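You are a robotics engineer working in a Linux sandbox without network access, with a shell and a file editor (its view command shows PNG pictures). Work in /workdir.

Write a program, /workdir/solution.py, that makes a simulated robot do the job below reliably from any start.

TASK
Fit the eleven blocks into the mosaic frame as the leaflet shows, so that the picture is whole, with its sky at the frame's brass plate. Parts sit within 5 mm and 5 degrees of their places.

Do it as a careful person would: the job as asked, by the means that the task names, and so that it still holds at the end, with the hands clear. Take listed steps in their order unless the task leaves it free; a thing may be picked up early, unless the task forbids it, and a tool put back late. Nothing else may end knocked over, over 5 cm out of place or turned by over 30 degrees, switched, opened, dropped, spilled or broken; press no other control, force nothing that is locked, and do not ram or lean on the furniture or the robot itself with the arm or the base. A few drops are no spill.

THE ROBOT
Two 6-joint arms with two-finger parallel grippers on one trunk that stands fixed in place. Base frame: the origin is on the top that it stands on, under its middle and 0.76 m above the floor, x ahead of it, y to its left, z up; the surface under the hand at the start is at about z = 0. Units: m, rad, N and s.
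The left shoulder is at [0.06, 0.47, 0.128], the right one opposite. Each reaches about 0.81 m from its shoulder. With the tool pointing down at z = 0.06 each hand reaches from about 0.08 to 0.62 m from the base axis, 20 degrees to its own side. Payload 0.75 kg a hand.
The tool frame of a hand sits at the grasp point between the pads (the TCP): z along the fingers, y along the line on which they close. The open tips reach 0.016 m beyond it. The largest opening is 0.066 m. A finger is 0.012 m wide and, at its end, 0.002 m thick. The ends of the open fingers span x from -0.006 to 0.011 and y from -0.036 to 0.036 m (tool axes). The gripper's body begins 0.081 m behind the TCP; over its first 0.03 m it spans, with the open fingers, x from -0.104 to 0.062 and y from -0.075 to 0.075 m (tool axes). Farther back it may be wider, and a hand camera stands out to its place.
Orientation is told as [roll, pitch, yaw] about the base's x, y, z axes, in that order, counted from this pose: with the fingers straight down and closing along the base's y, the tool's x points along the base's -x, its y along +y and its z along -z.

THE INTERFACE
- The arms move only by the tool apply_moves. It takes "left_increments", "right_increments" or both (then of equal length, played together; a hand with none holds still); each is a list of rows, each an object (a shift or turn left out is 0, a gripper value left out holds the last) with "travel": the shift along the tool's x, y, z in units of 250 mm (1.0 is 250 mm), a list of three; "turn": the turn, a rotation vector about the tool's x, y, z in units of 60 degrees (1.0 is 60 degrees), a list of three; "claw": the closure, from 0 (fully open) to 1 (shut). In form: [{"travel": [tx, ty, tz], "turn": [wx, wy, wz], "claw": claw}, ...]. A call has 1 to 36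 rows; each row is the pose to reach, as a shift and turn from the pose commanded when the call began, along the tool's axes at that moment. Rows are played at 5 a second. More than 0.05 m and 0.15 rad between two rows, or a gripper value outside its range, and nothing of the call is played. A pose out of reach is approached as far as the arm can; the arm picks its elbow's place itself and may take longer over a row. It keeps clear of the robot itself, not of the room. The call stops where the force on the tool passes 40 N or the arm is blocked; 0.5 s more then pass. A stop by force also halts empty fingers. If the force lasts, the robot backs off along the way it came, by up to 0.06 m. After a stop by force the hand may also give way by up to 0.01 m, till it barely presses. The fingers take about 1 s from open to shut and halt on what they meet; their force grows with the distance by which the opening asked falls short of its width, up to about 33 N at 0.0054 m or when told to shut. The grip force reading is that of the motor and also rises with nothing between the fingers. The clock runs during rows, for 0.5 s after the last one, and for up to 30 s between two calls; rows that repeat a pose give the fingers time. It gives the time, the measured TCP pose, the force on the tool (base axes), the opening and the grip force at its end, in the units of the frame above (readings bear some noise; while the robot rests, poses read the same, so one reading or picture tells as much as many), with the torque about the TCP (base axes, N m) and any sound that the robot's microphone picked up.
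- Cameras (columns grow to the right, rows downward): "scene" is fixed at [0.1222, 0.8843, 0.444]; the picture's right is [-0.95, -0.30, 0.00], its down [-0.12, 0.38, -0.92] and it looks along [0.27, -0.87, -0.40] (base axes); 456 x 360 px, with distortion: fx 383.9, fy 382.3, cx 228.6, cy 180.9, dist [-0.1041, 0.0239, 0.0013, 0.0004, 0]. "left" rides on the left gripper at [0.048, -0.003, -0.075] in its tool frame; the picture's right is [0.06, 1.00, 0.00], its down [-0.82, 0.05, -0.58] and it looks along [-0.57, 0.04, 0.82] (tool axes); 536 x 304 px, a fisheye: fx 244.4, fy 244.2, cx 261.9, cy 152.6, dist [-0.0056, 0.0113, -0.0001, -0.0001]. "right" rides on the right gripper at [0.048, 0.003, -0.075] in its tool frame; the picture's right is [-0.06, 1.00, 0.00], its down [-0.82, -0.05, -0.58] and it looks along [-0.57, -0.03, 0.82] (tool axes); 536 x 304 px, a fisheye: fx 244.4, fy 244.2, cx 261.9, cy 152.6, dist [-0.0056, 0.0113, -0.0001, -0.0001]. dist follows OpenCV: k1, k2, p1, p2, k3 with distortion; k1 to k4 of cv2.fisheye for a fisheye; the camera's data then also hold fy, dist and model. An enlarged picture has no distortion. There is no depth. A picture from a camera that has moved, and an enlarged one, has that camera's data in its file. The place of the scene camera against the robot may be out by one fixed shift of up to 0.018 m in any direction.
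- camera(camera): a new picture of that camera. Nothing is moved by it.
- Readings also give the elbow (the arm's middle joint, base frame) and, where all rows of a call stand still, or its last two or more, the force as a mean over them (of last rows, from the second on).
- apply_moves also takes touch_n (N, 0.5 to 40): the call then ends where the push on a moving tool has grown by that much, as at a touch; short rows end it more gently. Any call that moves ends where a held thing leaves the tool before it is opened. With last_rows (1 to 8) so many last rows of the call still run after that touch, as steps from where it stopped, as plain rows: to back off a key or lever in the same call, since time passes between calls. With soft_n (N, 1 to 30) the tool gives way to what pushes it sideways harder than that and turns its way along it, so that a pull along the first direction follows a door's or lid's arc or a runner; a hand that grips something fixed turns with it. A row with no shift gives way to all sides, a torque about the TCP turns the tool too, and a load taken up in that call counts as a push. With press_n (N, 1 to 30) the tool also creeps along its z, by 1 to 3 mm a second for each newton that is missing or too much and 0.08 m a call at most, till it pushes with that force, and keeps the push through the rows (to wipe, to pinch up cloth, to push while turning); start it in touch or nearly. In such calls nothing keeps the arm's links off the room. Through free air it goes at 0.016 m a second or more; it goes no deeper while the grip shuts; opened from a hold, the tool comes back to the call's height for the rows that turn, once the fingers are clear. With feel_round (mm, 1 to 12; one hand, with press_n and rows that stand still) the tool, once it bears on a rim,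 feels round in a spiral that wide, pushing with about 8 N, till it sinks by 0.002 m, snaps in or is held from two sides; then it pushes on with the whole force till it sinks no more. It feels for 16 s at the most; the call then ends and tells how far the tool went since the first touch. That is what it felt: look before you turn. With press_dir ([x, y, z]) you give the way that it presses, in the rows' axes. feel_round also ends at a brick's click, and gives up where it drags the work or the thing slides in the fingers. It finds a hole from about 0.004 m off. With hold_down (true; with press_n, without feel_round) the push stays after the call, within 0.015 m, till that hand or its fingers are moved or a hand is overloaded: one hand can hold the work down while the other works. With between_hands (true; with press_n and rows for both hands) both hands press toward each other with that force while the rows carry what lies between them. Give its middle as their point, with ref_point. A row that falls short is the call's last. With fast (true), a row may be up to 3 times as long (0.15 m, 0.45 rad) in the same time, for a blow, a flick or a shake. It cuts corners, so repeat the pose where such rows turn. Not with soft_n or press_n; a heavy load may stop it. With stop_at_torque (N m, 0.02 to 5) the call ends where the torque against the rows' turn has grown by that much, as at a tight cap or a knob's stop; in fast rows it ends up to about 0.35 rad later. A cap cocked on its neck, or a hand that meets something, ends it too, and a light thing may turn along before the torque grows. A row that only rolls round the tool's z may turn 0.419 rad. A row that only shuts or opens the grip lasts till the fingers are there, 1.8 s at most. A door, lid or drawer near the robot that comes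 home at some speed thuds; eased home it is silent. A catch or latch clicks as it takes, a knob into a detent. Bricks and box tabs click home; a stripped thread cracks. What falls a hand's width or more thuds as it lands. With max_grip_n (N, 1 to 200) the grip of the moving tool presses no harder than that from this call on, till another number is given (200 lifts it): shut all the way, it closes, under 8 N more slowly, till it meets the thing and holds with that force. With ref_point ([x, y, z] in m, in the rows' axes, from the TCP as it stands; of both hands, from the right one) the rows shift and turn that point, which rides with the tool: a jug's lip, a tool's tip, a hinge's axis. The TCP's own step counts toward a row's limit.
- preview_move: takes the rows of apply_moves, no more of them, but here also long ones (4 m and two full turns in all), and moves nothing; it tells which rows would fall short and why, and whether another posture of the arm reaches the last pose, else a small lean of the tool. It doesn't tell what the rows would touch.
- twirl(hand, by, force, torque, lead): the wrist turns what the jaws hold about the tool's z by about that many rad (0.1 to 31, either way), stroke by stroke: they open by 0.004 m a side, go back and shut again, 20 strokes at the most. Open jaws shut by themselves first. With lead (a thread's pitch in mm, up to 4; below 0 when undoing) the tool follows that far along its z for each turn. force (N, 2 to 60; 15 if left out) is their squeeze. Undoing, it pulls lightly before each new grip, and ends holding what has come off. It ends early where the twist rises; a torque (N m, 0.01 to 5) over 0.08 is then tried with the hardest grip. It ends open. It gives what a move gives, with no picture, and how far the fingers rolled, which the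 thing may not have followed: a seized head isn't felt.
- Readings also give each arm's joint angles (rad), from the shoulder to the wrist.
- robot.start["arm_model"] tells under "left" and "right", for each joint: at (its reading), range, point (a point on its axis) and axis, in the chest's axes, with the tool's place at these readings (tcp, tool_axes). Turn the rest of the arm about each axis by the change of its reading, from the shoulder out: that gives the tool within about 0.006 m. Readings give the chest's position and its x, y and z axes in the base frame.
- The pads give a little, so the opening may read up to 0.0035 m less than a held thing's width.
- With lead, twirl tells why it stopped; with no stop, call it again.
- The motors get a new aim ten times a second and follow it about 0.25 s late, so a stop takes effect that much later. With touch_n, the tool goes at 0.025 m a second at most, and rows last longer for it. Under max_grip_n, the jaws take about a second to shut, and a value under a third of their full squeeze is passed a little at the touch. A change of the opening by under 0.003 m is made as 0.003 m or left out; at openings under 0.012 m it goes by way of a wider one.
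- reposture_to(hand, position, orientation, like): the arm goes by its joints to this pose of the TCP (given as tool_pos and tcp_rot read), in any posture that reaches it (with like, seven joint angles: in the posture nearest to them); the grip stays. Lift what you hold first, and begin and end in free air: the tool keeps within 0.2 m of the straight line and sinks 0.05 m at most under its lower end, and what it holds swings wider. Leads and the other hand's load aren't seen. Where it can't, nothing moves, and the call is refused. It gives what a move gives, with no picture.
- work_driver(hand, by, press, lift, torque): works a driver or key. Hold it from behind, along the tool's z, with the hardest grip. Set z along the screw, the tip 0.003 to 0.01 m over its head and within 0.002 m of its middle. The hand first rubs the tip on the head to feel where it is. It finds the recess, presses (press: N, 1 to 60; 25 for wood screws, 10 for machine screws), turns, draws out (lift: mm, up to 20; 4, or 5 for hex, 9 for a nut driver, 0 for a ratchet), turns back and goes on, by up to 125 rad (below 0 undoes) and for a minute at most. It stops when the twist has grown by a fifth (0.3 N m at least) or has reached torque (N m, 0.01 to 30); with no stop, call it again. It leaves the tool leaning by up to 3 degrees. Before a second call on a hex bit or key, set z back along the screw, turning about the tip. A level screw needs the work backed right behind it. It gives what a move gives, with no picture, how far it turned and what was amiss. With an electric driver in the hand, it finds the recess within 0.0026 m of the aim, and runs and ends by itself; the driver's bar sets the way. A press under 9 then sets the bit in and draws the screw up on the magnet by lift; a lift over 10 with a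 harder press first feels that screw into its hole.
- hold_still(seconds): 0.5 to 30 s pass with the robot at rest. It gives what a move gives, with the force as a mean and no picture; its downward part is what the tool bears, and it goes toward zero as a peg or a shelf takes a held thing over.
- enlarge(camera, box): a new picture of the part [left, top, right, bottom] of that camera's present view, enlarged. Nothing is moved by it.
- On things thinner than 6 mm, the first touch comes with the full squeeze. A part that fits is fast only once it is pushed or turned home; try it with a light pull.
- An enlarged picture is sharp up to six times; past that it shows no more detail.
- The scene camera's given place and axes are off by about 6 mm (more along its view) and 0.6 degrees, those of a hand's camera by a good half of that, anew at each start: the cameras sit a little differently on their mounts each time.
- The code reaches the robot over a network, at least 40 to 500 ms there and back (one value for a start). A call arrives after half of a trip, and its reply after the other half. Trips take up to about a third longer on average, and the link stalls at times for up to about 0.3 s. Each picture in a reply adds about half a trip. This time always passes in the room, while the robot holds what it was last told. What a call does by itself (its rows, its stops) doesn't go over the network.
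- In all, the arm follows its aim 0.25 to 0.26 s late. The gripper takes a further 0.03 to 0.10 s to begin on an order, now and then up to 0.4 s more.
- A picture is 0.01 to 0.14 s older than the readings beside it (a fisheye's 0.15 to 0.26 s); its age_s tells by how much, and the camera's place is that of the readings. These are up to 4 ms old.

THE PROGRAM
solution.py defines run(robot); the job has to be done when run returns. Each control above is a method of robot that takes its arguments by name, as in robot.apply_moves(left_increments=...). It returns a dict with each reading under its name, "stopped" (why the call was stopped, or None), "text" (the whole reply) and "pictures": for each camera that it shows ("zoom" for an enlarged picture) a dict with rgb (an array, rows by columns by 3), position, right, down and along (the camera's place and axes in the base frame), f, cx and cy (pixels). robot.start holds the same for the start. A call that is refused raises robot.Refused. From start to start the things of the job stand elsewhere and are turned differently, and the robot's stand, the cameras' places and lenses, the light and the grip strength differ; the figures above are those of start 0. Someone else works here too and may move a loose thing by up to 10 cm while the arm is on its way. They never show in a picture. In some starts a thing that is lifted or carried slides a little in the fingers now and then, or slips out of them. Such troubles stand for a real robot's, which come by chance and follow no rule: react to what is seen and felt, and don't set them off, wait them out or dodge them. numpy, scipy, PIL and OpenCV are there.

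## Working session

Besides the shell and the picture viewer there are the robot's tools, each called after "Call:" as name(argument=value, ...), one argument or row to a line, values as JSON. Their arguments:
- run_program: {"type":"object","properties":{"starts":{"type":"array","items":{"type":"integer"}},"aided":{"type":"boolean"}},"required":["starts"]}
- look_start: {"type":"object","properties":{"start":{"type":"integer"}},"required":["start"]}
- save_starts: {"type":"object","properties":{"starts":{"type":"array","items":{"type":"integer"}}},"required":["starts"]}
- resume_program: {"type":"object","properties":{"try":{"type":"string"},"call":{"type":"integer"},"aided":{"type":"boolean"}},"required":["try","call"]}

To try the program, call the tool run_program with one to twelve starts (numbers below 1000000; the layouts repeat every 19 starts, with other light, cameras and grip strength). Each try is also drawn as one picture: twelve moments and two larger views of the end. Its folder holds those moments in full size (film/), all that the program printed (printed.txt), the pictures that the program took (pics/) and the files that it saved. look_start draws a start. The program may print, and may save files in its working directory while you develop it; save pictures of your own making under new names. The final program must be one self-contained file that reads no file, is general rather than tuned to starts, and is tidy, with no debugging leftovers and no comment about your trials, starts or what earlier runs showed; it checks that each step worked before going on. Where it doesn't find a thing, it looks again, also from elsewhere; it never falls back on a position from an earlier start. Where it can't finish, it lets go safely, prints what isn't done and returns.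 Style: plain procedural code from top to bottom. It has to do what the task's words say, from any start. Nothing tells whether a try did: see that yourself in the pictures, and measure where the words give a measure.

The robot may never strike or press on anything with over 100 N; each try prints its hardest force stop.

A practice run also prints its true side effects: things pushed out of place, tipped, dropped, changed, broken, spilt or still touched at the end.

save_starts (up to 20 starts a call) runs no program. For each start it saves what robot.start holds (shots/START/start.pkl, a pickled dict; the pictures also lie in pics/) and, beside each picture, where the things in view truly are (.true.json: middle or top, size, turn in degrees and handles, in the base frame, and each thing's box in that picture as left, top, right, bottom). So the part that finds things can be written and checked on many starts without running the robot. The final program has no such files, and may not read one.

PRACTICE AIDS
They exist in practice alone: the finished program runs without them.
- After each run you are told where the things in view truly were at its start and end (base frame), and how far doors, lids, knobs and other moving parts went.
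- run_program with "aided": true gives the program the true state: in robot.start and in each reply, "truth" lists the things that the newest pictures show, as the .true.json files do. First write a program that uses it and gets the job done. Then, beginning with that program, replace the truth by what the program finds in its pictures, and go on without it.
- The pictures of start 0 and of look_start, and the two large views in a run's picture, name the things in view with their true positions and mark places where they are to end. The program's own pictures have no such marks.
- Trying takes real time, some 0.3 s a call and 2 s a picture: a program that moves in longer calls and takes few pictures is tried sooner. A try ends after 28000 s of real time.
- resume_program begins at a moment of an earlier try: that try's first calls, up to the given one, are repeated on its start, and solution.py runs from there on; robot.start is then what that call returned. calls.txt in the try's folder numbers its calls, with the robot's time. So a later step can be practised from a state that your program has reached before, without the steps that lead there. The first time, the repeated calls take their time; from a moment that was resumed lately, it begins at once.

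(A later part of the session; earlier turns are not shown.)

Call:
run_program(
  starts=[210,229,248,212,216,222,223,224,209,211],
  aided=true,
)

```text
start 210: the program ran to its end; ended at 904 s after 313 calls; force stops 0; side effects: none; picture: runs/038_start210/film.png
truly, at the start (base frame, m): square mosaic block middle [0.279, -0.428, 0.015], turned 165.0 degrees; short mosaic block middle [0.365, -0.362, 0.019], turned -102.0 degrees; middling mosaic block middle [0.479, -0.317, 0.015], turned 0.0 degrees; corner mosaic block middle [0.267, -0.269, 0.019], turned -126.0 degrees; hook mosaic block middle [0.292, -0.185, 0.019], turned -89.0 degrees; tee mosaic block middle [0.419, 0.17, 0.019], turned 95.0 degrees; notched mosaic block middle [0.275, 0.28, 0.019], turned -67.0 degrees; thick mosaic block middle [0.431, -0.208, 0.019], turned 72.0 degrees; long mosaic block middle [0.269, 0.395, 0.019], turned 45.0 degrees; zigzag mosaic block middle [0.275, 0.176, 0.019], turned -65.0 degrees; boot mosaic block middle [0.408, 0.273, 0.019], turned 90.0 degrees; drying box door middle [0.501, -0.226, 0.127], turned to -0.0 degrees (shut 0.0, open 110.0); mosaic frame middle [0.35, 0.0, 0.021], turned -90.0 degrees; mosaic leaflet middle [0.555, 0.18, 0.143], turned -90.0 degrees; mosaic work board middle [0.35, 0.0, 0.008], turned -90.0 degrees; drying box knob middle [0.494, -0.404, 0.08], turned to -35.0 degrees (shut -35.0, open 35.0)
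truly, at the end (base frame, m): square mosaic block middle [0.406, 0.072, 0.031], turned -90.0 degrees; short mosaic block middle [0.407, 0.031, 0.031], turned -90.0 degrees; middling mosaic block middle [0.486, -0.301, 0.014], turned -1.0 degrees; corner mosaic block middle [0.268, -0.268, 0.019], turned -126.0 degrees; hook mosaic block middle [0.293, -0.184, 0.019], turned -89.0 degrees; tee mosaic block middle [0.42, 0.171, 0.019], turned 95.0 degrees; notched mosaic block middle [0.276, 0.281, 0.019], turned -67.0 degrees; thick mosaic block middle [0.432, -0.207, 0.019], turned 72.0 degrees; long mosaic block middle [0.269, 0.396, 0.019], turned 45.0 degrees; zigzag mosaic block middle [0.276, 0.177, 0.019], turned -65.0 degrees; boot mosaic block middle [0.409, 0.274, 0.019], turned 90.0 degrees; paint cup middle [0.42, 0.45, 0.03], turned -90.0 degrees; drying box knob middle [0.494, -0.404, 0.08], turned to -35.0 degrees (shut -35.0, open 35.0); drying box plug middle [0.42, -0.598, 0.16], turned 180.0 degrees; drying box door middle [0.501, -0.226, 0.127], turned to -0.0 degrees (shut 0.0, open 110.0); glue bowl middle [0.42, 0.565, 0.021], turned -90.0 degrees
truly, parts that move: drying box door turns from 0 (shut) to 110 (open) degrees: -0 at the start, -0 to -0 on the way, -0 at the end; drying box knob turns from -35 (shut) to 35 (open) degrees: -35 at the start, -35 to -35 on the way, -35 at the end
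56 SETBACK the middling block is not where it was
161 SETBACK the middling block can be neither gripped nor drawn
Not done: the picture was not seen whole. Blocks not in place: middling, corner, tee, hook, thick, notched, zigzag, long, boot. Last trouble: the middling block can be neither gripped nor drawn.
313 END Sh worst 1.9 mm 0.5 deg

start 229: the program ran to its end; ended at 802 s after 527 calls; force stops 0; side effects: none; picture: runs/038_start229/film.png
truly, at the start (base frame, m): square mosaic block middle [0.279, -0.428, 0.015], turned 165.0 degrees; short mosaic block middle [0.365, -0.362, 0.019], turned -102.0 degrees; middling mosaic block middle [0.479, -0.317, 0.015], turned 0.0 degrees; corner mosaic block middle [0.267, -0.269, 0.019], turned -126.0 degrees; hook mosaic block middle [0.292, -0.185, 0.019], turned -89.0 degrees; tee mosaic block middle [0.419, 0.17, 0.019], turned 95.0 degrees; notched mosaic block middle [0.275, 0.28, 0.019], turned -67.0 degrees; thick mosaic block middle [0.431, -0.208, 0.019], turned 72.0 degrees; long mosaic block middle [0.269, 0.395, 0.019], turned 45.0 degrees; zigzag mosaic block middle [0.275, 0.176, 0.019], turned -65.0 degrees; boot mosaic block middle [0.408, 0.273, 0.019], turned 90.0 degrees; drying box door middle [0.501, -0.226, 0.127], turned to -0.0 degrees (shut 0.0, open 110.0); mosaic leaflet middle [0.555, 0.18, 0.143], turned -90.0 degrees; mosaic frame middle [0.35, 0.0, 0.021], turned -90.0 degrees; mosaic work board middle [0.35, 0.0, 0.008], turned -90.0 degrees; drying box knob middle [0.494, -0.404, 0.08], turned to -35.0 degrees (shut -35.0, open 35.0)
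truly, at the end (base frame, m): square mosaic block middle [0.409, 0.074, 0.031], turned -90.0 degrees; short mosaic block middle [0.409, 0.033, 0.031], turned -90.0 degrees; middling mosaic block middle [0.395, 0.003, 0.031], turned -90.0 degrees; corner mosaic block middle [0.409, -0.039, 0.031], turned -89.0 degrees; hook mosaic block middle [0.395, -0.068, 0.031], turned -90.0 degrees; tee mosaic block middle [0.339, 0.073, 0.031], turned -90.0 degrees; notched mosaic block middle [0.34, 0.046, 0.031], turned -90.0 degrees; thick mosaic block middle [0.339, -0.038, 0.031], turned -90.0 degrees; long mosaic block middle [0.283, 0.045, 0.031], turned -91.0 degrees; zigzag mosaic block middle [0.31, -0.01, 0.031], turned -91.0 degrees; boot mosaic block middle [0.311, -0.065, 0.031], turned -91.0 degrees; paint cup middle [0.42, 0.45, 0.03], turned -90.0 degrees; drying box plug middle [0.42, -0.598, 0.16], turned 180.0 degrees; drying box knob middle [0.494, -0.404, 0.08], turned to -35.0 degrees (shut -35.0, open 35.0); drying box door middle [0.501, -0.226, 0.127], turned to -0.0 degrees (shut 0.0, open 110.0); glue bowl middle [0.42, 0.565, 0.021], turned -90.0 degrees
truly, parts that move: drying box door turns from 0 (shut) to 110 (open) degrees: -0 at the start, -0 to -0 on the way, -0 at the end; drying box knob turns from -35 (shut) to 35 (open) degrees: -35 at the start, -35 to -35 on the way, -35 at the end
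48 SETBACK the middling block lies differently than was thought
114 SETBACK out of the right arm's reach
The picture is whole.
527 END kBcPZmhLNTS worst 2.3 mm 0.8 deg

start 248: the program ran to its end; ended at 1139 s after 580 calls; force stops 0; side effects: none; picture: runs/038_start248/film.png
truly, at the start (base frame, m): square mosaic block middle [0.279, -0.428, 0.015], turned 165.0 degrees; short mosaic block middle [0.365, -0.362, 0.019], turned -102.0 degrees; middling mosaic block middle [0.479, -0.317, 0.015], turned 0.0 degrees; corner mosaic block middle [0.267, -0.269, 0.019], turned -126.0 degrees; hook mosaic block middle [0.292, -0.185, 0.019], turned -89.0 degrees; tee mosaic block middle [0.419, 0.17, 0.019], turned 95.0 degrees; notched mosaic block middle [0.275, 0.28, 0.019], turned -67.0 degrees; thick mosaic block middle [0.431, -0.208, 0.019], turned 72.0 degrees; long mosaic block middle [0.269, 0.395, 0.019], turned 45.0 degrees; zigzag mosaic block middle [0.275, 0.176, 0.019], turned -65.0 degrees; boot mosaic block middle [0.408, 0.273, 0.019], turned 90.0 degrees; drying box door middle [0.501, -0.226, 0.127], turned to -0.0 degrees (shut 0.0, open 110.0); mosaic frame middle [0.35, 0.0, 0.021], turned -90.0 degrees; mosaic work board middle [0.35, 0.0, 0.008], turned -90.0 degrees; mosaic leaflet middle [0.555, 0.18, 0.143], turned -90.0 degrees; drying box knob middle [0.494, -0.404, 0.08], turned to -35.0 degrees (shut -35.0, open 35.0)
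truly, at the end (base frame, m): square mosaic block middle [0.41, 0.075, 0.031], turned -90.0 degrees; short mosaic block middle [0.41, 0.034, 0.031], turned -90.0 degrees; middling mosaic block middle [0.396, 0.006, 0.031], turned -90.0 degrees; corner mosaic block middle [0.41, -0.038, 0.031], turned -90.0 degrees; hook mosaic block middle [0.396, -0.066, 0.031], turned -90.0 degrees; tee mosaic block middle [0.341, 0.075, 0.031], turned -90.0 degrees; notched mosaic block middle [0.341, 0.047, 0.031], turned -90.0 degrees; thick mosaic block middle [0.341, -0.036, 0.031], turned -90.0 degrees; long mosaic block middle [0.285, 0.047, 0.031], turned -90.0 degrees; zigzag mosaic block middle [0.312, -0.008, 0.031], turned -90.0 degrees; boot mosaic block middle [0.311, -0.064, 0.031], turned -90.0 degrees; paint cup middle [0.42, 0.45, 0.03], turned -90.0 degrees; drying box plug middle [0.42, -0.598, 0.16], turned 180.0 degrees; drying box knob middle [0.494, -0.404, 0.08], turned to -35.0 degrees (shut -35.0, open 35.0); drying box door middle [0.501, -0.226, 0.127], turned to -0.0 degrees (shut 0.0, open 110.0); glue bowl middle [0.42, 0.565, 0.021], turned -90.0 degrees
truly, parts that move: drying box door turns from 0 (shut) to 110 (open) degrees: -0 at the start, -0 to -0 on the way, -0 at the end; drying box knob turns from -35 (shut) to 35 (open) degrees: -35 at the start, -35 to -35 on the way, -35 at the end
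46 SETBACK the middling block lies differently than was thought
59 SETBACK the middling block is not where it was
139 SETBACK out of the right arm's reach
186 SETBACK no clear way for the right arm
207 SETBACK the middling block lies differently than was thought
The picture is whole.
580 END kBcPZmhLNTS worst 2.3 mm 0.4 deg

start 212: the program ran to its end; ended at 771 s after 557 calls; force stops 0; side effects: none; picture: runs/038_start212/film.png
truly, at the start (base frame, m): square mosaic block middle [0.248, -0.389, 0.019], turned -141.0 degrees; short mosaic block middle [0.401, -0.366, 0.019], turned 142.0 degrees; middling mosaic block middle [0.408, -0.27, 0.019], turned 92.0 degrees; corner mosaic block middle [0.213, -0.285, 0.015], turned 176.0 degrees; hook mosaic block middle [0.272, -0.192, 0.019], turned 31.0 degrees; tee mosaic block middle [0.439, 0.179, 0.019], turned -1.0 degrees; notched mosaic block middle [0.292, 0.273, 0.019], turned -88.0 degrees; thick mosaic block middle [0.466, -0.178, 0.019], turned -178.0 degrees; long mosaic block middle [0.299, 0.402, 0.019], turned -30.0 degrees; zigzag mosaic block middle [0.292, 0.185, 0.019], turned -92.0 degrees; boot mosaic block middle [0.408, 0.273, 0.019], turned 90.0 degrees; drying box door middle [0.501, -0.226, 0.127], turned to -0.0 degrees (shut 0.0, open 110.0); mosaic frame middle [0.35, 0.0, 0.021], turned -90.0 degrees; mosaic leaflet middle [0.555, 0.18, 0.143], turned -90.0 degrees; mosaic work board middle [0.35, 0.0, 0.008], turned -90.0 degrees; drying box knob middle [0.494, -0.404, 0.08], turned to -35.0 degrees (shut -35.0, open 35.0)
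truly, at the end (base frame, m): square mosaic block middle [0.411, 0.077, 0.031], turned -90.0 degrees; short mosaic block middle [0.412, 0.036, 0.031], turned -90.0 degrees; middling mosaic block middle [0.398, 0.006, 0.031], turned -90.0 degrees; corner mosaic block middle [0.412, -0.036, 0.031], turned -89.0 degrees; hook mosaic block middle [0.398, -0.064, 0.031], turned -89.0 degrees; tee mosaic block middle [0.342, 0.076, 0.031], turned -90.0 degrees; notched mosaic block middle [0.342, 0.049, 0.031], turned -90.0 degrees; thick mosaic block middle [0.342, -0.035, 0.031], turned -90.0 degrees; long mosaic block middle [0.286, 0.048, 0.031], turned -91.0 degrees; zigzag mosaic block middle [0.313, -0.007, 0.031], turned -90.0 degrees; boot mosaic block middle [0.313, -0.063, 0.031], turned -91.0 degrees; paint cup middle [0.42, 0.45, 0.03], turned -90.0 degrees; drying box knob middle [0.494, -0.404, 0.08], turned to -35.0 degrees (shut -35.0, open 35.0); drying box plug middle [0.42, -0.598, 0.16], turned 180.0 degrees; drying box door middle [0.501, -0.226, 0.127], turned to -0.0 degrees (shut 0.0, open 110.0); glue bowl middle [0.42, 0.565, 0.021], turned -90.0 degrees
truly, parts that move: drying box door turns from 0 (shut) to 110 (open) degrees: -0 at the start, -0 to -0 on the way, -0 at the end; drying box knob turns from -35 (shut) to 35 (open) degrees: -35 at the start, -35 to -35 on the way, -35 at the end
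206 SETBACK no clear way for the right arm
296 SETBACK the hook block caught on the rim
The picture is whole.
557 END kBcPZmhLNTS worst 2.4 mm 0.8 deg

start 216: the program ran to its end; ended at 1047 s after 342 calls; force stops 0; side effects: none; picture: runs/038_start216/film.png
truly, at the start (base frame, m): square mosaic block middle [0.266, -0.366, 0.019], turned -178.0 degrees; short mosaic block middle [0.398, -0.416, 0.015], turned 60.0 degrees; middling mosaic block middle [0.467, -0.276, 0.019], turned 178.0 degrees; corner mosaic block middle [0.247, -0.271, 0.019], turned -157.0 degrees; hook mosaic block middle [0.292, -0.185, 0.019], turned -89.0 degrees; tee mosaic block middle [0.425, 0.177, 0.019], turned -170.0 degrees; notched mosaic block middle [0.292, 0.273, 0.019], turned -88.0 degrees; thick mosaic block middle [0.408, -0.185, 0.019], turned 91.0 degrees; long mosaic block middle [0.324, 0.418, 0.017], turned 83.0 degrees; zigzag mosaic block middle [0.292, 0.185, 0.019], turned -92.0 degrees; boot mosaic block middle [0.417, 0.353, 0.019], turned 72.0 degrees; mosaic leaflet middle [0.555, 0.18, 0.143], turned -90.0 degrees; mosaic frame middle [0.35, 0.0, 0.021], turned -90.0 degrees; mosaic work board middle [0.35, 0.0, 0.008], turned -90.0 degrees; drying box door middle [0.501, -0.226, 0.127], turned to 0.0 degrees (shut 0.0, open 110.0); paint cup middle [0.42, 0.45, 0.03], turned -90.0 degrees
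truly, at the end (base frame, m): square mosaic block middle [0.408, 0.072, 0.031], turned -90.0 degrees; short mosaic block middle [0.408, 0.031, 0.031], turned -90.0 degrees; middling mosaic block middle [0.485, -0.277, 0.014], turned 86.0 degrees; corner mosaic block middle [0.248, -0.27, 0.019], turned -157.0 degrees; hook mosaic block middle [0.293, -0.184, 0.019], turned -89.0 degrees; tee mosaic block middle [0.426, 0.178, 0.019], turned -170.0 degrees; notched mosaic block middle [0.292, 0.274, 0.019], turned -88.0 degrees; thick mosaic block middle [0.409, -0.184, 0.019], turned 91.0 degrees; long mosaic block middle [0.324, 0.419, 0.017], turned 83.0 degrees; zigzag mosaic block middle [0.293, 0.186, 0.019], turned -92.0 degrees; boot mosaic block middle [0.417, 0.354, 0.019], turned 72.0 degrees; drying box plug middle [0.42, -0.598, 0.16], turned 180.0 degrees; paint cup middle [0.42, 0.45, 0.03], turned -90.0 degrees; drying box knob middle [0.494, -0.404, 0.08], turned to -35.0 degrees (shut -35.0, open 35.0); drying box door middle [0.501, -0.226, 0.127], turned to -0.0 degrees (shut 0.0, open 110.0); glue bowl middle [0.42, 0.565, 0.021], turned -90.0 degrees
truly, parts that move: drying box door turns from 0 (shut) to 110 (open) degrees: 0 at the start, 0 to 0 on the way, -0 at the end; drying box knob turns from -35 (shut) to 35 (open) degrees: -35 at the start, -35 to -35 on the way, -35 at the end
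65 SETBACK the middling block is not where it was
190 SETBACK the middling block can be neither gripped nor drawn
Not done: the picture was not seen whole. Blocks not in place: middling, corner, tee, hook, thick, notched, zigzag, long, boot. Last trouble: the middling block can be neither gripped nor drawn.
342 END Sh worst 1.4 mm 0.1 deg

start 222: the program ran to its end; ended at 873 s after 575 calls; force stops 0; side effects: none; picture: runs/038_start222/film.png
truly, at the start (base frame, m): square mosaic block middle [0.28, -0.377, 0.019], turned -123.0 degrees; short mosaic block middle [0.397, -0.41, 0.017], turned 5.0 degrees; middling mosaic block middle [0.438, -0.276, 0.019], turned 4.0 degrees; corner mosaic block middle [0.135, -0.291, 0.01], turned 151.0 degrees; hook mosaic block middle [0.311, -0.205, 0.019], turned -158.0 degrees; tee mosaic block middle [0.396, 0.185, 0.019], turned -82.0 degrees; notched mosaic block middle [0.292, 0.273, 0.019], turned -88.0 degrees; thick mosaic block middle [0.408, -0.185, 0.019], turned 91.0 degrees; long mosaic block middle [0.327, 0.364, 0.019], turned -151.0 degrees; zigzag mosaic block middle [0.292, 0.185, 0.019], turned -92.0 degrees; boot mosaic block middle [0.408, 0.273, 0.019], turned 90.0 degrees; drying box door middle [0.501, -0.226, 0.127], turned to 0.0 degrees (shut 0.0, open 110.0); mosaic frame middle [0.35, 0.0, 0.021], turned -90.0 degrees; mosaic work board middle [0.35, 0.0, 0.008], turned -90.0 degrees; mosaic leaflet middle [0.555, 0.18, 0.143], turned -90.0 degrees; drying box knob middle [0.494, -0.404, 0.08], turned to -35.0 degrees (shut -35.0, open 35.0)
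truly, at the end (base frame, m): square mosaic block middle [0.412, 0.079, 0.031], turned -90.0 degrees; short mosaic block middle [0.412, 0.037, 0.031], turned -90.0 degrees; middling mosaic block middle [0.398, 0.009, 0.031], turned -90.0 degrees; corner mosaic block middle [0.412, -0.034, 0.031], turned -90.0 degrees; hook mosaic block middle [0.398, -0.063, 0.031], turned -90.0 degrees; tee mosaic block middle [0.342, 0.078, 0.031], turned -90.0 degrees; notched mosaic block middle [0.342, 0.051, 0.031], turned -90.0 degrees; thick mosaic block middle [0.343, -0.032, 0.031], turned -90.0 degrees; long mosaic block middle [0.286, 0.05, 0.031], turned -90.0 degrees; zigzag mosaic block middle [0.314, -0.005, 0.031], turned -89.0 degrees; boot mosaic block middle [0.315, -0.06, 0.031], turned -89.0 degrees; paint cup middle [0.42, 0.45, 0.03], turned -90.0 degrees; drying box plug middle [0.42, -0.598, 0.16], turned 180.0 degrees; drying box knob middle [0.494, -0.404, 0.08], turned to -35.0 degrees (shut -35.0, open 35.0); drying box door middle [0.501, -0.226, 0.127], turned to 0.0 degrees (shut 0.0, open 110.0); glue bowl middle [0.42, 0.565, 0.021], turned -90.0 degrees
truly, parts that move: drying box door turns from 0 (shut) to 110 (open) degrees: 0 at the start, 0 to 0 on the way, 0 at the end; drying box knob turns from -35 (shut) to 35 (open) degrees: -35 at the start, -35 to -35 on the way, -35 at the end
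180 SETBACK out of the right arm's reach
279 SETBACK the hook block caught on the rim
331 SETBACK the right arm was stopped: stopped in row 5 (right hand): the held thing left the tool; the commanded pose is now the measured one
466 SETBACK the left arm was stopped: stopped in row 10 (left hand): the held thing left the tool; the commanded pose is now the measured one
The picture is whole.
575 END kBcPZmhLNTS worst 2.4 mm 0.7 deg

start 223: the program ran to its end; ended at 938 s after 393 calls; force stops 0; side effects: none; picture: runs/038_start223/film.png
truly, at the start (base frame, m): square mosaic block middle [0.22, -0.425, 0.017], turned 45.0 degrees; short mosaic block middle [0.319, -0.427, 0.019], turned 46.0 degrees; middling mosaic block middle [0.472, -0.379, 0.019], turned -161.0 degrees; corner mosaic block middle [0.273, -0.33, 0.019], turned 33.0 degrees; hook mosaic block middle [0.292, -0.235, 0.019], turned -89.0 degrees; tee mosaic block middle [0.395, 0.129, 0.019], turned 61.0 degrees; notched mosaic block middle [0.305, 0.25, 0.019], turned -171.0 degrees; thick mosaic block middle [0.436, -0.238, 0.019], turned 103.0 degrees; long mosaic block middle [0.314, 0.345, 0.019], turned 166.0 degrees; zigzag mosaic block middle [0.283, 0.136, 0.019], turned -2.0 degrees; boot mosaic block middle [0.408, 0.223, 0.019], turned 90.0 degrees; drying box door middle [0.501, -0.276, 0.127], turned to -0.0 degrees (shut 0.0, open 110.0); mosaic frame middle [0.35, -0.05, 0.021], turned -90.0 degrees; mosaic leaflet middle [0.555, 0.13, 0.143], turned -90.0 degrees; mosaic work board middle [0.35, -0.05, 0.008], turned -90.0 degrees; drying box knob middle [0.494, -0.454, 0.08], turned to -35.0 degrees (shut -35.0, open 35.0)
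truly, at the end (base frame, m): square mosaic block middle [0.408, 0.022, 0.031], turned -90.0 degrees; short mosaic block middle [0.407, -0.019, 0.031], turned -90.0 degrees; middling mosaic block middle [0.462, -0.353, 0.019], turned 160.0 degrees; corner mosaic block middle [0.273, -0.33, 0.019], turned 33.0 degrees; hook mosaic block middle [0.292, -0.234, 0.019], turned -89.0 degrees; tee mosaic block middle [0.395, 0.129, 0.019], turned 61.0 degrees; notched mosaic block middle [0.305, 0.251, 0.019], turned -171.0 degrees; thick mosaic block middle [0.436, -0.238, 0.019], turned 103.0 degrees; long mosaic block middle [0.314, 0.345, 0.019], turned 166.0 degrees; zigzag mosaic block middle [0.283, 0.137, 0.019], turned -2.0 degrees; boot mosaic block middle [0.408, 0.223, 0.019], turned 90.0 degrees; paint cup middle [0.42, 0.4, 0.03], turned -90.0 degrees; drying box knob middle [0.494, -0.454, 0.08], turned to -35.0 degrees (shut -35.0, open 35.0); drying box door middle [0.501, -0.276, 0.127], turned to -0.0 degrees (shut 0.0, open 110.0); glue bowl middle [0.42, 0.515, 0.021], turned -90.0 degrees; drying box plug middle [0.42, -0.648, 0.16], turned 180.0 degrees
truly, parts that move: drying box door turns from 0 (shut) to 110 (open) degrees: -0 at the start, -0 to -0 on the way, -0 at the end; drying box knob turns from -35 (shut) to 35 (open) degrees: -35 at the start, -35 to -35 on the way, -35 at the end
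270 SETBACK the middling block is not where it was
Not done: the picture was not seen whole. Blocks not in place: middling, corner, tee, hook, thick, notched, zigzag, long, boot. Last trouble: the middling block is not where it was.
393 END Sh worst 1.6 mm 0.3 deg

start 224: the program ran to its end; ended at 888 s after 512 calls; force stops 0; side effects: none; picture: runs/038_start224/film.png
truly, at the start (base frame, m): square mosaic block middle [0.242, -0.541, 0.01], turned 180.0 degrees; short mosaic block middle [0.467, -0.431, 0.019], turned -88.0 degrees; middling mosaic block middle [0.408, -0.37, 0.019], turned 92.0 degrees; corner mosaic block middle [0.246, -0.396, 0.019], turned -112.0 degrees; hook mosaic block middle [0.292, -0.285, 0.019], turned -89.0 degrees; tee mosaic block middle [0.408, 0.085, 0.019], turned 89.0 degrees; notched mosaic block middle [0.292, 0.173, 0.019], turned -88.0 degrees; thick mosaic block middle [0.408, -0.285, 0.019], turned 91.0 degrees; long mosaic block middle [0.296, 0.272, 0.019], turned 81.0 degrees; zigzag mosaic block middle [0.271, 0.07, 0.019], turned 118.0 degrees; boot mosaic block middle [0.408, 0.173, 0.019], turned 90.0 degrees; mosaic leaflet middle [0.555, 0.08, 0.143], turned -90.0 degrees; mosaic frame middle [0.35, -0.1, 0.021], turned -90.0 degrees; mosaic work board middle [0.35, -0.1, 0.008], turned -90.0 degrees; drying box door middle [0.501, -0.326, 0.127], turned to -0.0 degrees (shut 0.0, open 110.0); paint cup middle [0.42, 0.35, 0.03], turned -90.0 degrees
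truly, at the end (base frame, m): square mosaic block middle [0.409, -0.026, 0.031], turned -90.0 degrees; short mosaic block middle [0.409, -0.068, 0.031], turned -90.0 degrees; middling mosaic block middle [0.395, -0.095, 0.031], turned -90.0 degrees; corner mosaic block middle [0.409, -0.139, 0.031], turned -89.0 degrees; hook mosaic block middle [0.395, -0.167, 0.031], turned -90.0 degrees; tee mosaic block middle [0.339, -0.027, 0.031], turned -90.0 degrees; notched mosaic block middle [0.34, -0.054, 0.031], turned -90.0 degrees; thick mosaic block middle [0.34, -0.137, 0.031], turned -89.0 degrees; long mosaic block middle [0.282, -0.055, 0.031], turned -90.0 degrees; zigzag mosaic block middle [0.312, -0.11, 0.031], turned -89.0 degrees; boot mosaic block middle [0.311, -0.165, 0.031], turned -89.0 degrees; drying box door middle [0.501, -0.326, 0.127], turned to -0.0 degrees (shut 0.0, open 110.0); paint cup middle [0.42, 0.35, 0.03], turned -90.0 degrees; glue bowl middle [0.42, 0.465, 0.021], turned -90.0 degrees; drying box knob middle [0.494, -0.504, 0.08], turned to -35.0 degrees (shut -35.0, open 35.0); bead jar lid middle [0.57, 0.36, 0.087], turned -90.0 degrees
truly, parts that move: drying box door turns from 0 (shut) to 110 (open) degrees: -0 at the start, -0 to -0 on the way, -0 at the end; drying box knob turns from -35 (shut) to 35 (open) degrees: -35 at the start, -35 to -35 on the way, -35 at the end
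The picture is whole.
512 END BkPcZmhLNTS worst 2.2 mm 1.0 deg

start 209: the program ran to its end; ended at 894 s after 541 calls; force stops 0; side effects: none; picture: runs/038_start209/film.png
truly, at the start (base frame, m): square mosaic block middle [0.257, -0.454, 0.01], turned -144.0 degrees; short mosaic block middle [0.407, -0.367, 0.019], turned -175.0 degrees; middling mosaic block middle [0.408, -0.27, 0.019], turned 92.0 degrees; corner mosaic block middle [0.209, -0.289, 0.015], turned -18.0 degrees; hook mosaic block middle [0.311, -0.197, 0.019], turned -89.0 degrees; tee mosaic block middle [0.408, 0.185, 0.019], turned 89.0 degrees; notched mosaic block middle [0.292, 0.273, 0.019], turned -88.0 degrees; thick mosaic block middle [0.408, -0.185, 0.019], turned 91.0 degrees; long mosaic block middle [0.303, 0.411, 0.018], turned 78.0 degrees; zigzag mosaic block middle [0.292, 0.185, 0.019], turned -92.0 degrees; boot mosaic block middle [0.408, 0.273, 0.019], turned 90.0 degrees; drying box door middle [0.501, -0.226, 0.127], turned to 0.0 degrees (shut 0.0, open 110.0); mosaic frame middle [0.35, 0.0, 0.021], turned -90.0 degrees; mosaic work board middle [0.35, 0.0, 0.008], turned -90.0 degrees; mosaic leaflet middle [0.555, 0.18, 0.143], turned -90.0 degrees; drying box knob middle [0.494, -0.404, 0.08], turned to -35.0 degrees (shut -35.0, open 35.0)
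truly, at the end (base frame, m): square mosaic block middle [0.41, 0.075, 0.031], turned -90.0 degrees; short mosaic block middle [0.41, 0.034, 0.031], turned -90.0 degrees; middling mosaic block middle [0.396, 0.005, 0.031], turned -90.0 degrees; corner mosaic block middle [0.41, -0.039, 0.031], turned -90.0 degrees; hook mosaic block middle [0.396, -0.066, 0.031], turned -90.0 degrees; tee mosaic block middle [0.341, 0.074, 0.031], turned -90.0 degrees; notched mosaic block middle [0.341, 0.047, 0.031], turned -90.0 degrees; thick mosaic block middle [0.341, -0.036, 0.031], turned -90.0 degrees; long mosaic block middle [0.285, 0.047, 0.031], turned -91.0 degrees; zigzag mosaic block middle [0.311, -0.009, 0.031], turned -91.0 degrees; boot mosaic block middle [0.311, -0.065, 0.031], turned -89.0 degrees; drying box plug middle [0.42, -0.598, 0.16], turned 180.0 degrees; paint cup middle [0.42, 0.45, 0.03], turned -90.0 degrees; drying box knob middle [0.494, -0.404, 0.08], turned to -35.0 degrees (shut -35.0, open 35.0); drying box door middle [0.501, -0.226, 0.127], turned to 0.0 degrees (shut 0.0, open 110.0); glue bowl middle [0.42, 0.565, 0.021], turned -90.0 degrees
truly, parts that move: drying box door turns from 0 (shut) to 110 (open) degrees: 0 at the start, 0 to 0 on the way, 0 at the end; drying box knob turns from -35 (shut) to 35 (open) degrees: -35 at the start, -35 to -35 on the way, -35 at the end
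The picture is whole.
541 END kBcPZmhLNTS worst 2.5 mm 1.5 deg

start 211: the program ran to its end; ended at 1024 s after 550 calls; force stops 0; side effects: none; picture: runs/038_start211/film.png
truly, at the start (base frame, m): square mosaic block middle [0.289, -0.426, 0.019], turned -66.0 degrees; short mosaic block middle [0.409, -0.42, 0.019], turned 73.0 degrees; middling mosaic block middle [0.398, -0.349, 0.019], turned 65.0 degrees; corner mosaic block middle [0.21, -0.325, 0.016], turned -163.0 degrees; hook mosaic block middle [0.295, -0.208, 0.019], turned 93.0 degrees; tee mosaic block middle [0.408, 0.135, 0.019], turned 89.0 degrees; notched mosaic block middle [0.292, 0.223, 0.019], turned -88.0 degrees; thick mosaic block middle [0.408, -0.235, 0.019], turned 91.0 degrees; long mosaic block middle [0.315, 0.3, 0.019], turned 1.0 degrees; zigzag mosaic block middle [0.292, 0.135, 0.019], turned -92.0 degrees; boot mosaic block middle [0.408, 0.223, 0.019], turned 90.0 degrees; mosaic leaflet middle [0.555, 0.13, 0.143], turned -90.0 degrees; mosaic frame middle [0.35, -0.05, 0.021], turned -90.0 degrees; drying box door middle [0.501, -0.276, 0.127], turned to 0.0 degrees (shut 0.0, open 110.0); mosaic work board middle [0.35, -0.05, 0.008], turned -90.0 degrees; paint cup middle [0.42, 0.4, 0.03], turned -90.0 degrees
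truly, at the end (base frame, m): square mosaic block middle [0.411, 0.026, 0.031], turned -90.0 degrees; short mosaic block middle [0.411, -0.015, 0.031], turned -90.0 degrees; middling mosaic block middle [0.397, -0.044, 0.031], turned -90.0 degrees; corner mosaic block middle [0.411, -0.086, 0.031], turned -89.0 degrees; hook mosaic block middle [0.397, -0.116, 0.031], turned -90.0 degrees; tee mosaic block middle [0.342, 0.025, 0.031], turned -90.0 degrees; notched mosaic block middle [0.342, -0.002, 0.031], turned -90.0 degrees; thick mosaic block middle [0.341, -0.085, 0.031], turned -90.0 degrees; long mosaic block middle [0.285, -0.002, 0.031], turned -90.0 degrees; zigzag mosaic block middle [0.312, -0.058, 0.031], turned -90.0 degrees; boot mosaic block middle [0.314, -0.113, 0.031], turned -90.0 degrees; paint cup middle [0.42, 0.4, 0.03], turned -90.0 degrees; drying box knob middle [0.494, -0.454, 0.08], turned to -35.0 degrees (shut -35.0, open 35.0); drying box door middle [0.501, -0.276, 0.127], turned to 0.0 degrees (shut 0.0, open 110.0); glue bowl middle [0.42, 0.515, 0.021], turned -90.0 degrees; drying box plug middle [0.42, -0.648, 0.16], turned 180.0 degrees
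truly, parts that move: drying box door turns from 0 (shut) to 110 (open) degrees: 0 at the start, 0 to 0 on the way, 0 at the end; drying box knob turns from -35 (shut) to 35 (open) degrees: -35 at the start, -35 to -35 on the way, -35 at the end
265 SETBACK the hook block lies differently than was thought
The picture is whole.
550 END kBcPZmhLNTS worst 2.2 mm 0.9 deg
```

```bash
cd /workdir; for s in 216 223; do echo == $s; grep -vE " inch | found [^m]|mount|calibrated| frame " runs/038_start$s/say.txt | cut -c1-190 | head -24; done; grep -n -A22 "^25[0-9] \|^26[0-9] " runs/038_start223/say.txt | grep -v inch | cut -c1-190 | head -40
```

```text
== 216
33 74s round h 4 0.45 [-101.1 227.2 -2.3] yaw 122.5 tilt 21.7/14;
33 74s doubtful h 0.59 off [-104.4 229.0 -1.5] yaw 129.0 tilt 23.1/14
33 74s found m 0.86 off [-2.1 2.5 -0.1] yaw 0.0 tilt 0.0/0
33 74s doubtful c 0.67 off [-1.7 2.9 -1.5] yaw 0.9 tilt 8.0/0
46 118s round T 4 0.37 [-58.4 236.1 -8.4] yaw 164.0 tilt 43.0/0;
46 118s doubtful T 0.55 off [-60.8 231.8 0.4] yaw 165.2 tilt 36.5/0
50 129s stroke m right cost 1.0 spot [-4.0 -0.1 0.0] shift [-80.0 1.3 0.0] axis [ 0.63 -0.11 -0.77] x [ 0.75 -0.13  0.64]
54 148s   sight m 0.88 moved [3.3 -3.2 0.6 0.4 -0.4 -5.2] off [1.2 -0.6 0.5] yaw -0.3 tilt 0.1/0
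58 156s   pressed [3.3 0.6 1.1 5.4 -16.4 1.8] [-0.6, -0.7, 9.4]
61 166s   dragged [-80.0 1.3 0.0] [-78.6 -0.0 -16.2 67.9 414.1 0.1] [5.4, 4.8, -2.5]
65 171s   sight m 0.35 moved [-95.6 80.8 -1.4 -174.8 190.8 1624.9] off [-192.4 80.2 4.3] yaw -174.7 tilt 13.2/90
65 171s SETBACK the middling block is not where it was
81 224s round m 4 0.84 [-0.6 2.9 0.8] yaw 93.4 tilt 89.3/90; 0.84 [-0.6 2.9 0.8] yaw 93.4 tilt 89.3/90; 0.84 [-0.6 2.9 0.8] yaw 93.4 tilt 89.3/90;
81 224s found m 0.84 off [-0.6 2.9 0.8] yaw 93.4 tilt 89.3/90
81 224s plan S right cost 2.24 at [0.0 0.0 -8.5] width 0.055 yaw 90 pitch 0 stage [0.0 -300.0 29.0 0.0 0.0 3141.6]
83 247s   sight S 0.9 moved [2.5 -0.5 1.1 0.7 -0.2 -7.7] off [2.1 1.1 -1.3] yaw 0.4 tilt 0.0/0
85 249s   sight S 0.93 moved [0.4 -0.4 0.7 -1.0 1.3 -2.2] off [2.5 0.7 -0.5] yaw 0.3 tilt 0.1/0
87 252s   at grip [1.4 1.3 1.2 -8.3 11.9 2.4]
90 255s    load S 0.94 width 0.0541 slid [0.7 -0.1 -0.5 -12.2 -0.8 0.6] off [2.3 0.9 -0.4] yaw -0.6 tilt 0.5/1
92 258s    load S 0.94 width 0.0541 slid [0.0 0.0 6.6 10.6 4.3 -0.3] off [2.4 0.9 1.0] yaw 0.3 tilt 0.6/1
100 268s   sight S 0.9 moved [0.3 -0.4 0.2 2.0 -1.8 2.2] off [1.8 1.4 0.0] yaw 0.1 tilt 0.0/0
100 268s plan S right cost 0.74 at [0.0 0.0 -6.5] width 0.055 yaw 0 pitch 28 stage None
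104 282s   sight S 0.87 moved [-0.4 -1.9 -1.8 -0.2 0.4 3.8] off [1.5 -0.5 -1.8] yaw 0.3 tilt 0.0/0
106 285s   sight S 0.87 moved [0.2 -0.6 1.8 -0.1 1.3 -1.4] off [1.6 -1.1 0.0] yaw 0.2 tilt 0.1/0
== 223
25 58s found m 0.85 off [1.9 -2.6 -1.8] yaw -1.6 tilt 0.1/5
32 92s stroke m right cost 1.97 spot [-2.9 -25.2 0.0] shift [-49.1 24.8 2.0] axis [ 0.56 -0.32 -0.77] x [ 0.66 -0.38  0.64]
36 111s   sight m 0.74 moved [0.8 1.9 1.3 16.6 70.0 22.5] off [1.9 -0.6 -0.5] yaw -0.3 tilt 4.2/5
40 118s   pressed [2.8 1.3 -0.8 -1.6 -10.6 -0.7] [-1.6, 1.3, 10.1]
42 126s   dragged [-49.1 24.8 2.0] [-48.1 24.5 -12.4 206.8 363.7 -0.5] [7.1, 3.1, -2.6]
46 130s   sight m 0.69 moved [30.5 -26.2 -1.8 -30.3 -67.0 -405.4] off [1.1 -1.1 -0.3] yaw -0.5 tilt 0.0/0
46 130s stroke m right cost 1.76 spot [-4.0 28.1 0.0] shift [-54.6 6.3 0.0] axis [ 0.61  0.35 -0.71] x [0.61 0.35 0.71]
51 156s   sight m 0.9 moved [1.6 -0.6 0.8 0.1 -1.0 9.8] off [2.7 -1.7 0.5] yaw 0.0 tilt 0.1/0
55 163s   pressed [3.0 0.3 -0.1 4.4 -15.2 -4.3] [0.2, 0.0, 9.0]
57 170s   dragged [-54.6 6.3 0.0] [-52.3 7.8 -15.1 -210.4 361.2 1.4] [6.5, 0.4, -3.0]
61 174s   sight m 0.85 moved [51.3 -6.6 -2.2 -0.3 0.5 -18.0] off [1.3 -2.0 -1.7] yaw 1.0 tilt 0.0/0
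61 174s stroke m right cost 1.63 spot [-4.0 28.1 0.0] shift [-54.6 6.7 2.0] axis [ 0.61  0.35 -0.71] x [0.61 0.35 0.71]
63 184s   sight m 0.9 moved [0.6 0.6 1.8 0.5 -0.6 -1.9] off [2.0 -1.4 0.1] yaw 0.9 tilt 0.1/0
67 191s   pressed [4.1 1.1 0.3 1.3 -18.9 -1.0] [0.3, 0.1, 9.3]
69 198s   dragged [-54.6 6.7 2.0] [-53.7 7.4 -14.1 -225.2 392.3 1.9] [7.1, 0.6, -2.2]
73 202s   sight m 0.9 moved [53.0 -6.9 -5.4 -55.0 -8.0 -17.3] off [1.4 -2.2 -3.2] yaw -0.1 tilt 3.2/0
73 202s stroke m right cost 1.57 spot [-4.0 28.1 0.0] shift [-54.6 6.8 3.0] axis [ 0.61  0.35 -0.71] x [0.61 0.35 0.71]
75 214s   sight m 0.91 moved [1.0 0.6 3.7 55.1 7.7 3.6] off [2.4 -1.1 0.5] yaw 0.1 tilt 0.1/0
80 222s   pressed [3.6 -0.4 -0.2 1.5 -16.6 -3.6] [-1.0, 0.0, 10.3]
82 229s   dragged [-54.6 6.8 3.0] [-52.6 7.9 -10.9 -241.6 414.4 -2.3] [-5.6, -0.9, -1.1]
86 233s   sight m 0.9 moved [50.3 -7.2 -5.4 -0.4 0.7 -13.7] off [1.1 -2.4 -1.9] yaw 1.3 tilt 0.0/0
86 233s stroke m right cost 1.6 spot [-3.7 29.6 0.0] shift [-47.3 28.0 2.0] axis [ 0.49  0.41 -0.77] x [0.59 0.49 0.64]
88 243s   sight m 0.92 moved [0.6 -0.2 1.6 0.1 0.3 -6.2] off [1.7 -2.6 -0.4] yaw 1.0 tilt 0.0/0
93 251s   pressed [2.1 -0.2 -0.1 3.2 -9.1 -0.8] [-2.2, -1.0, 9.8]
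188:251 564s   dragged [-47.8 27.2 0.0] [-46.2 28.2 -14.3 -229.2 390.7 3.3] [-5.9, -2.0, 0.1]
190:255 569s   sight m 0.91 moved [46.9 -25.8 -0.8 16.5 -74.2 11.9] off [1.0 -0.2 -0.1] yaw 1.1 tilt 4.4/0
191:255 569s stroke m right cost 1.57 spot [-3.8 -26.9 0.0] shift [-47.9 27.0 0.0] axis [ 0.56 -0.32 -0.77] x [ 0.66 -0.38  0.64]
192:260 595s   sight m 0.95 moved [0.8 -0.1 -0.1 -15.7 73.9 -17.6] off [1.1 -0.5 -0.3] yaw 0.1 tilt 0.1/0
194:264 602s   pressed [4.1 1.8 0.8 -0.7 -14.8 1.3] [0.1, 0.7, 11.8]
195:266 609s   dragged [-47.9 27.0 0.0] [-49.1 24.6 -14.8 206.5 369.3 -2.9] [7.6, 5.3, -2.6]
197-270 613s   sight m 0.48 moved [-113.8 103.6 0.5 -1.6 0.7 1850.8] off [-161.6 127.1 0.2] yaw 106.2 tilt 0.0/0
198-270 613s SETBACK the middling block is not where it was
199-274 623s found m 0.91 off [1.3 -3.3 0.2] yaw 0.3 tilt 0.0/0
200-274 623s stroke m right cost 1.57 spot [-3.9 -27.0 0.0] shift [-48.1 26.7 0.0] axis [ 0.56 -0.32 -0.77] x [ 0.66 -0.38  0.64]
201-277 643s   sight m 0.94 moved [0.4 1.9 -0.4 0.5 -0.7 -3.2] off [1.6 -1.4 -0.1] yaw 0.1 tilt 0.1/0
203-281 650s   pressed [2.8 0.7 0.8 -1.7 -16.6 1.3] [-1.9, -0.6, 12.7]
204-283 657s   dragged [-48.1 26.7 0.0] [-47.7 25.5 -14.9 206.9 368.9 -5.0] [6.5, 4.9, -2.6]
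206-287 661s   sight m 0.47 moved [-121.2 101.1 -2.5 -37.7 314.9 1944.5] off [-169.8 122.1 -2.3] yaw 113.3 tilt 15.4/0
207-287 661s SETBACK the middling block is not where it was
208-291 671s found m 0.92 off [1.0 -2.5 -0.2] yaw -0.5 tilt 0.0/0
209-291 671s stroke m right cost 1.54 spot [-3.9 -27.1 0.0] shift [-48.2 26.4 0.0] axis [ 0.55 -0.1  -0.83] x [ 0.82 -0.14  0.56]
210-294 690s   sight m 0.92 moved [0.6 2.0 -0.1 0.5 0.3 0.0] off [1.6 -0.5 -0.2] yaw -0.5 tilt 0.0/0
212-298 697s   pressed [3.2 -0.6 0.8 1.5 -13.9 -1.9] [-0.4, 0.1, 10.1]
213-300 704s   dragged [-48.2 26.4 0.0] [-47.0 26.3 -15.0 50.3 295.9 2.4] [8.7, 4.4, -2.1]
215-304 709s   sight m 0.92 moved [47.9 -23.2 1.3 16.0 -30.3 -17.0] off [-0.4 -0.1 1.1] yaw 0.6 tilt 2.0/0
216-304 709s stroke m right cost 1.43 spot [-3.9 -27.2 0.0] shift [-48.4 26.1 -1.0] axis [ 0.63 -0.11 -0.77] x [ 0.75 -0.13  0.64]
217-306 721s   sight m 0.92 moved [1.6 -0.8 -1.2 -15.3 30.0 -10.8] off [0.9 -1.1 -0.1] yaw -0.1 tilt 0.1/0
```

```bash
cd /workdir; grep -vE " inch | found [^m]|mount|calibrated| frame " runs/038_start210/say.txt | cut -c1-190 | head -24
```

```text
25 57s doubtful c 0.7 off [1.5 -3.3 -0.8] yaw -0.2 tilt 0.0/0
35 79s round m 4 0.81 [1.3 -3.2 0.5] yaw 0.6 tilt 33.0/33;
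35 79s found m 0.81 off [1.3 -3.2 0.5] yaw 0.6 tilt 33.0/33
43 108s stroke m right cost 1.73 spot [-6.0 14.0 0.0] shift [-10.1 -0.1 2.7 -50.7 44.1 2.7] axis [ 0.6  -0.22 -0.77] x [ 0.72 -0.26  0.64]
46 128s   sight m 0.78 moved [-1.7 2.2 -0.5 0.2 -0.0 -3.9] off [-0.5 -0.9 -0.0] yaw 0.4 tilt 33.0/33
50 135s   pressed [4.8 0.8 0.1 0.3 -17.1 1.9] [4.4, 1.8, 7.6]
52 144s   dragged [-50.7 44.1 2.7] [-49.5 44.0 -7.4 144.9 386.6 -0.8] [1.5, 1.7, 0.7]
56 148s   sight m 0.31 moved [-116.8 102.2 3.7 508.4 -77.7 3080.2] off [-167.0 129.7 6.2] yaw 179.6 tilt 14.5/90
56 148s SETBACK the middling block is not where it was
67 176s round m 4 0.83 [1.7 -3.4 -0.6] yaw -0.7 tilt 89.0/90; 0.83 [1.7 -3.4 -0.6] yaw -0.8 tilt 89.0/90; 0.83 [1.7 -3.4 -0.6] yaw -0.7 tilt 89.0/90;
67 176s found m 0.83 off [1.7 -3.4 -0.6] yaw -0.7 tilt 89.0/90
67 176s plan S right cost 2.5 at [0.0 0.0 -8.5] width 0.055 yaw 90 pitch 0 stage [-90.0 -360.0 29.0 0.0 0.0 1570.8]
70 201s   sight S 0.9 moved [-2.4 -0.7 -2.6 -8.1 1.6 4.0] off [-1.6 -3.7 -1.2] yaw -0.1 tilt 8.3/9
72 203s   sight S 0.94 moved [0.3 0.5 0.9 -4.3 2.2 -0.4] off [-1.3 -3.2 -0.3] yaw -0.2 tilt 8.0/9
76 208s   at grip [1.0 -0.5 -0.6 -3.6 6.4 -1.0]
79 211s    load S 0.94 width 0.0539 slid [1.6 -0.2 0.0 -9.9 1.0 -3.6] off [-0.7 -3.4 -0.0] yaw 0.0 tilt 8.2/9
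83 222s    load S 0.91 width 0.0539 slid [0.1 -0.0 -0.1 -0.7 1.8 -0.3] off [-1.4 -1.5 0.0] yaw 0.0 tilt 0.3/1
92 231s   sight S 0.88 moved [-3.2 -0.3 -0.8 4.2 0.1 -10.2] off [-1.4 -2.3 -0.6] yaw 0.3 tilt 0.0/0
92 231s plan S right cost 1.02 at [0.0 0.0 -6.5] width 0.055 yaw 0 pitch 28 stage None
94 237s   sight S 0.92 moved [2.4 1.3 -0.5 0.6 0.3 2.1] off [1.0 -1.0 -1.1] yaw 0.4 tilt 0.0/0
96 239s   sight S 0.94 moved [-0.2 0.0 0.8 -0.3 1.1 0.3] off [0.8 -0.9 -0.3] yaw 0.4 tilt 0.1/0
99 242s   at grip [-0.1 -0.3 -1.3 -12.1 10.4 -7.1]
102 246s    load S 0.93 width 0.0539 slid [1.2 -0.2 0.0 1.6 7.9 -7.2] off [0.6 -1.2 -0.5] yaw -0.2 tilt 0.5/1
105 254s    load S 0.84 width 0.0539 slid [-0.1 0.0 -0.0 3.1 -9.8 1.3] off [0.5 -2.0 -1.2] yaw -0.1 tilt 0.9/1
```

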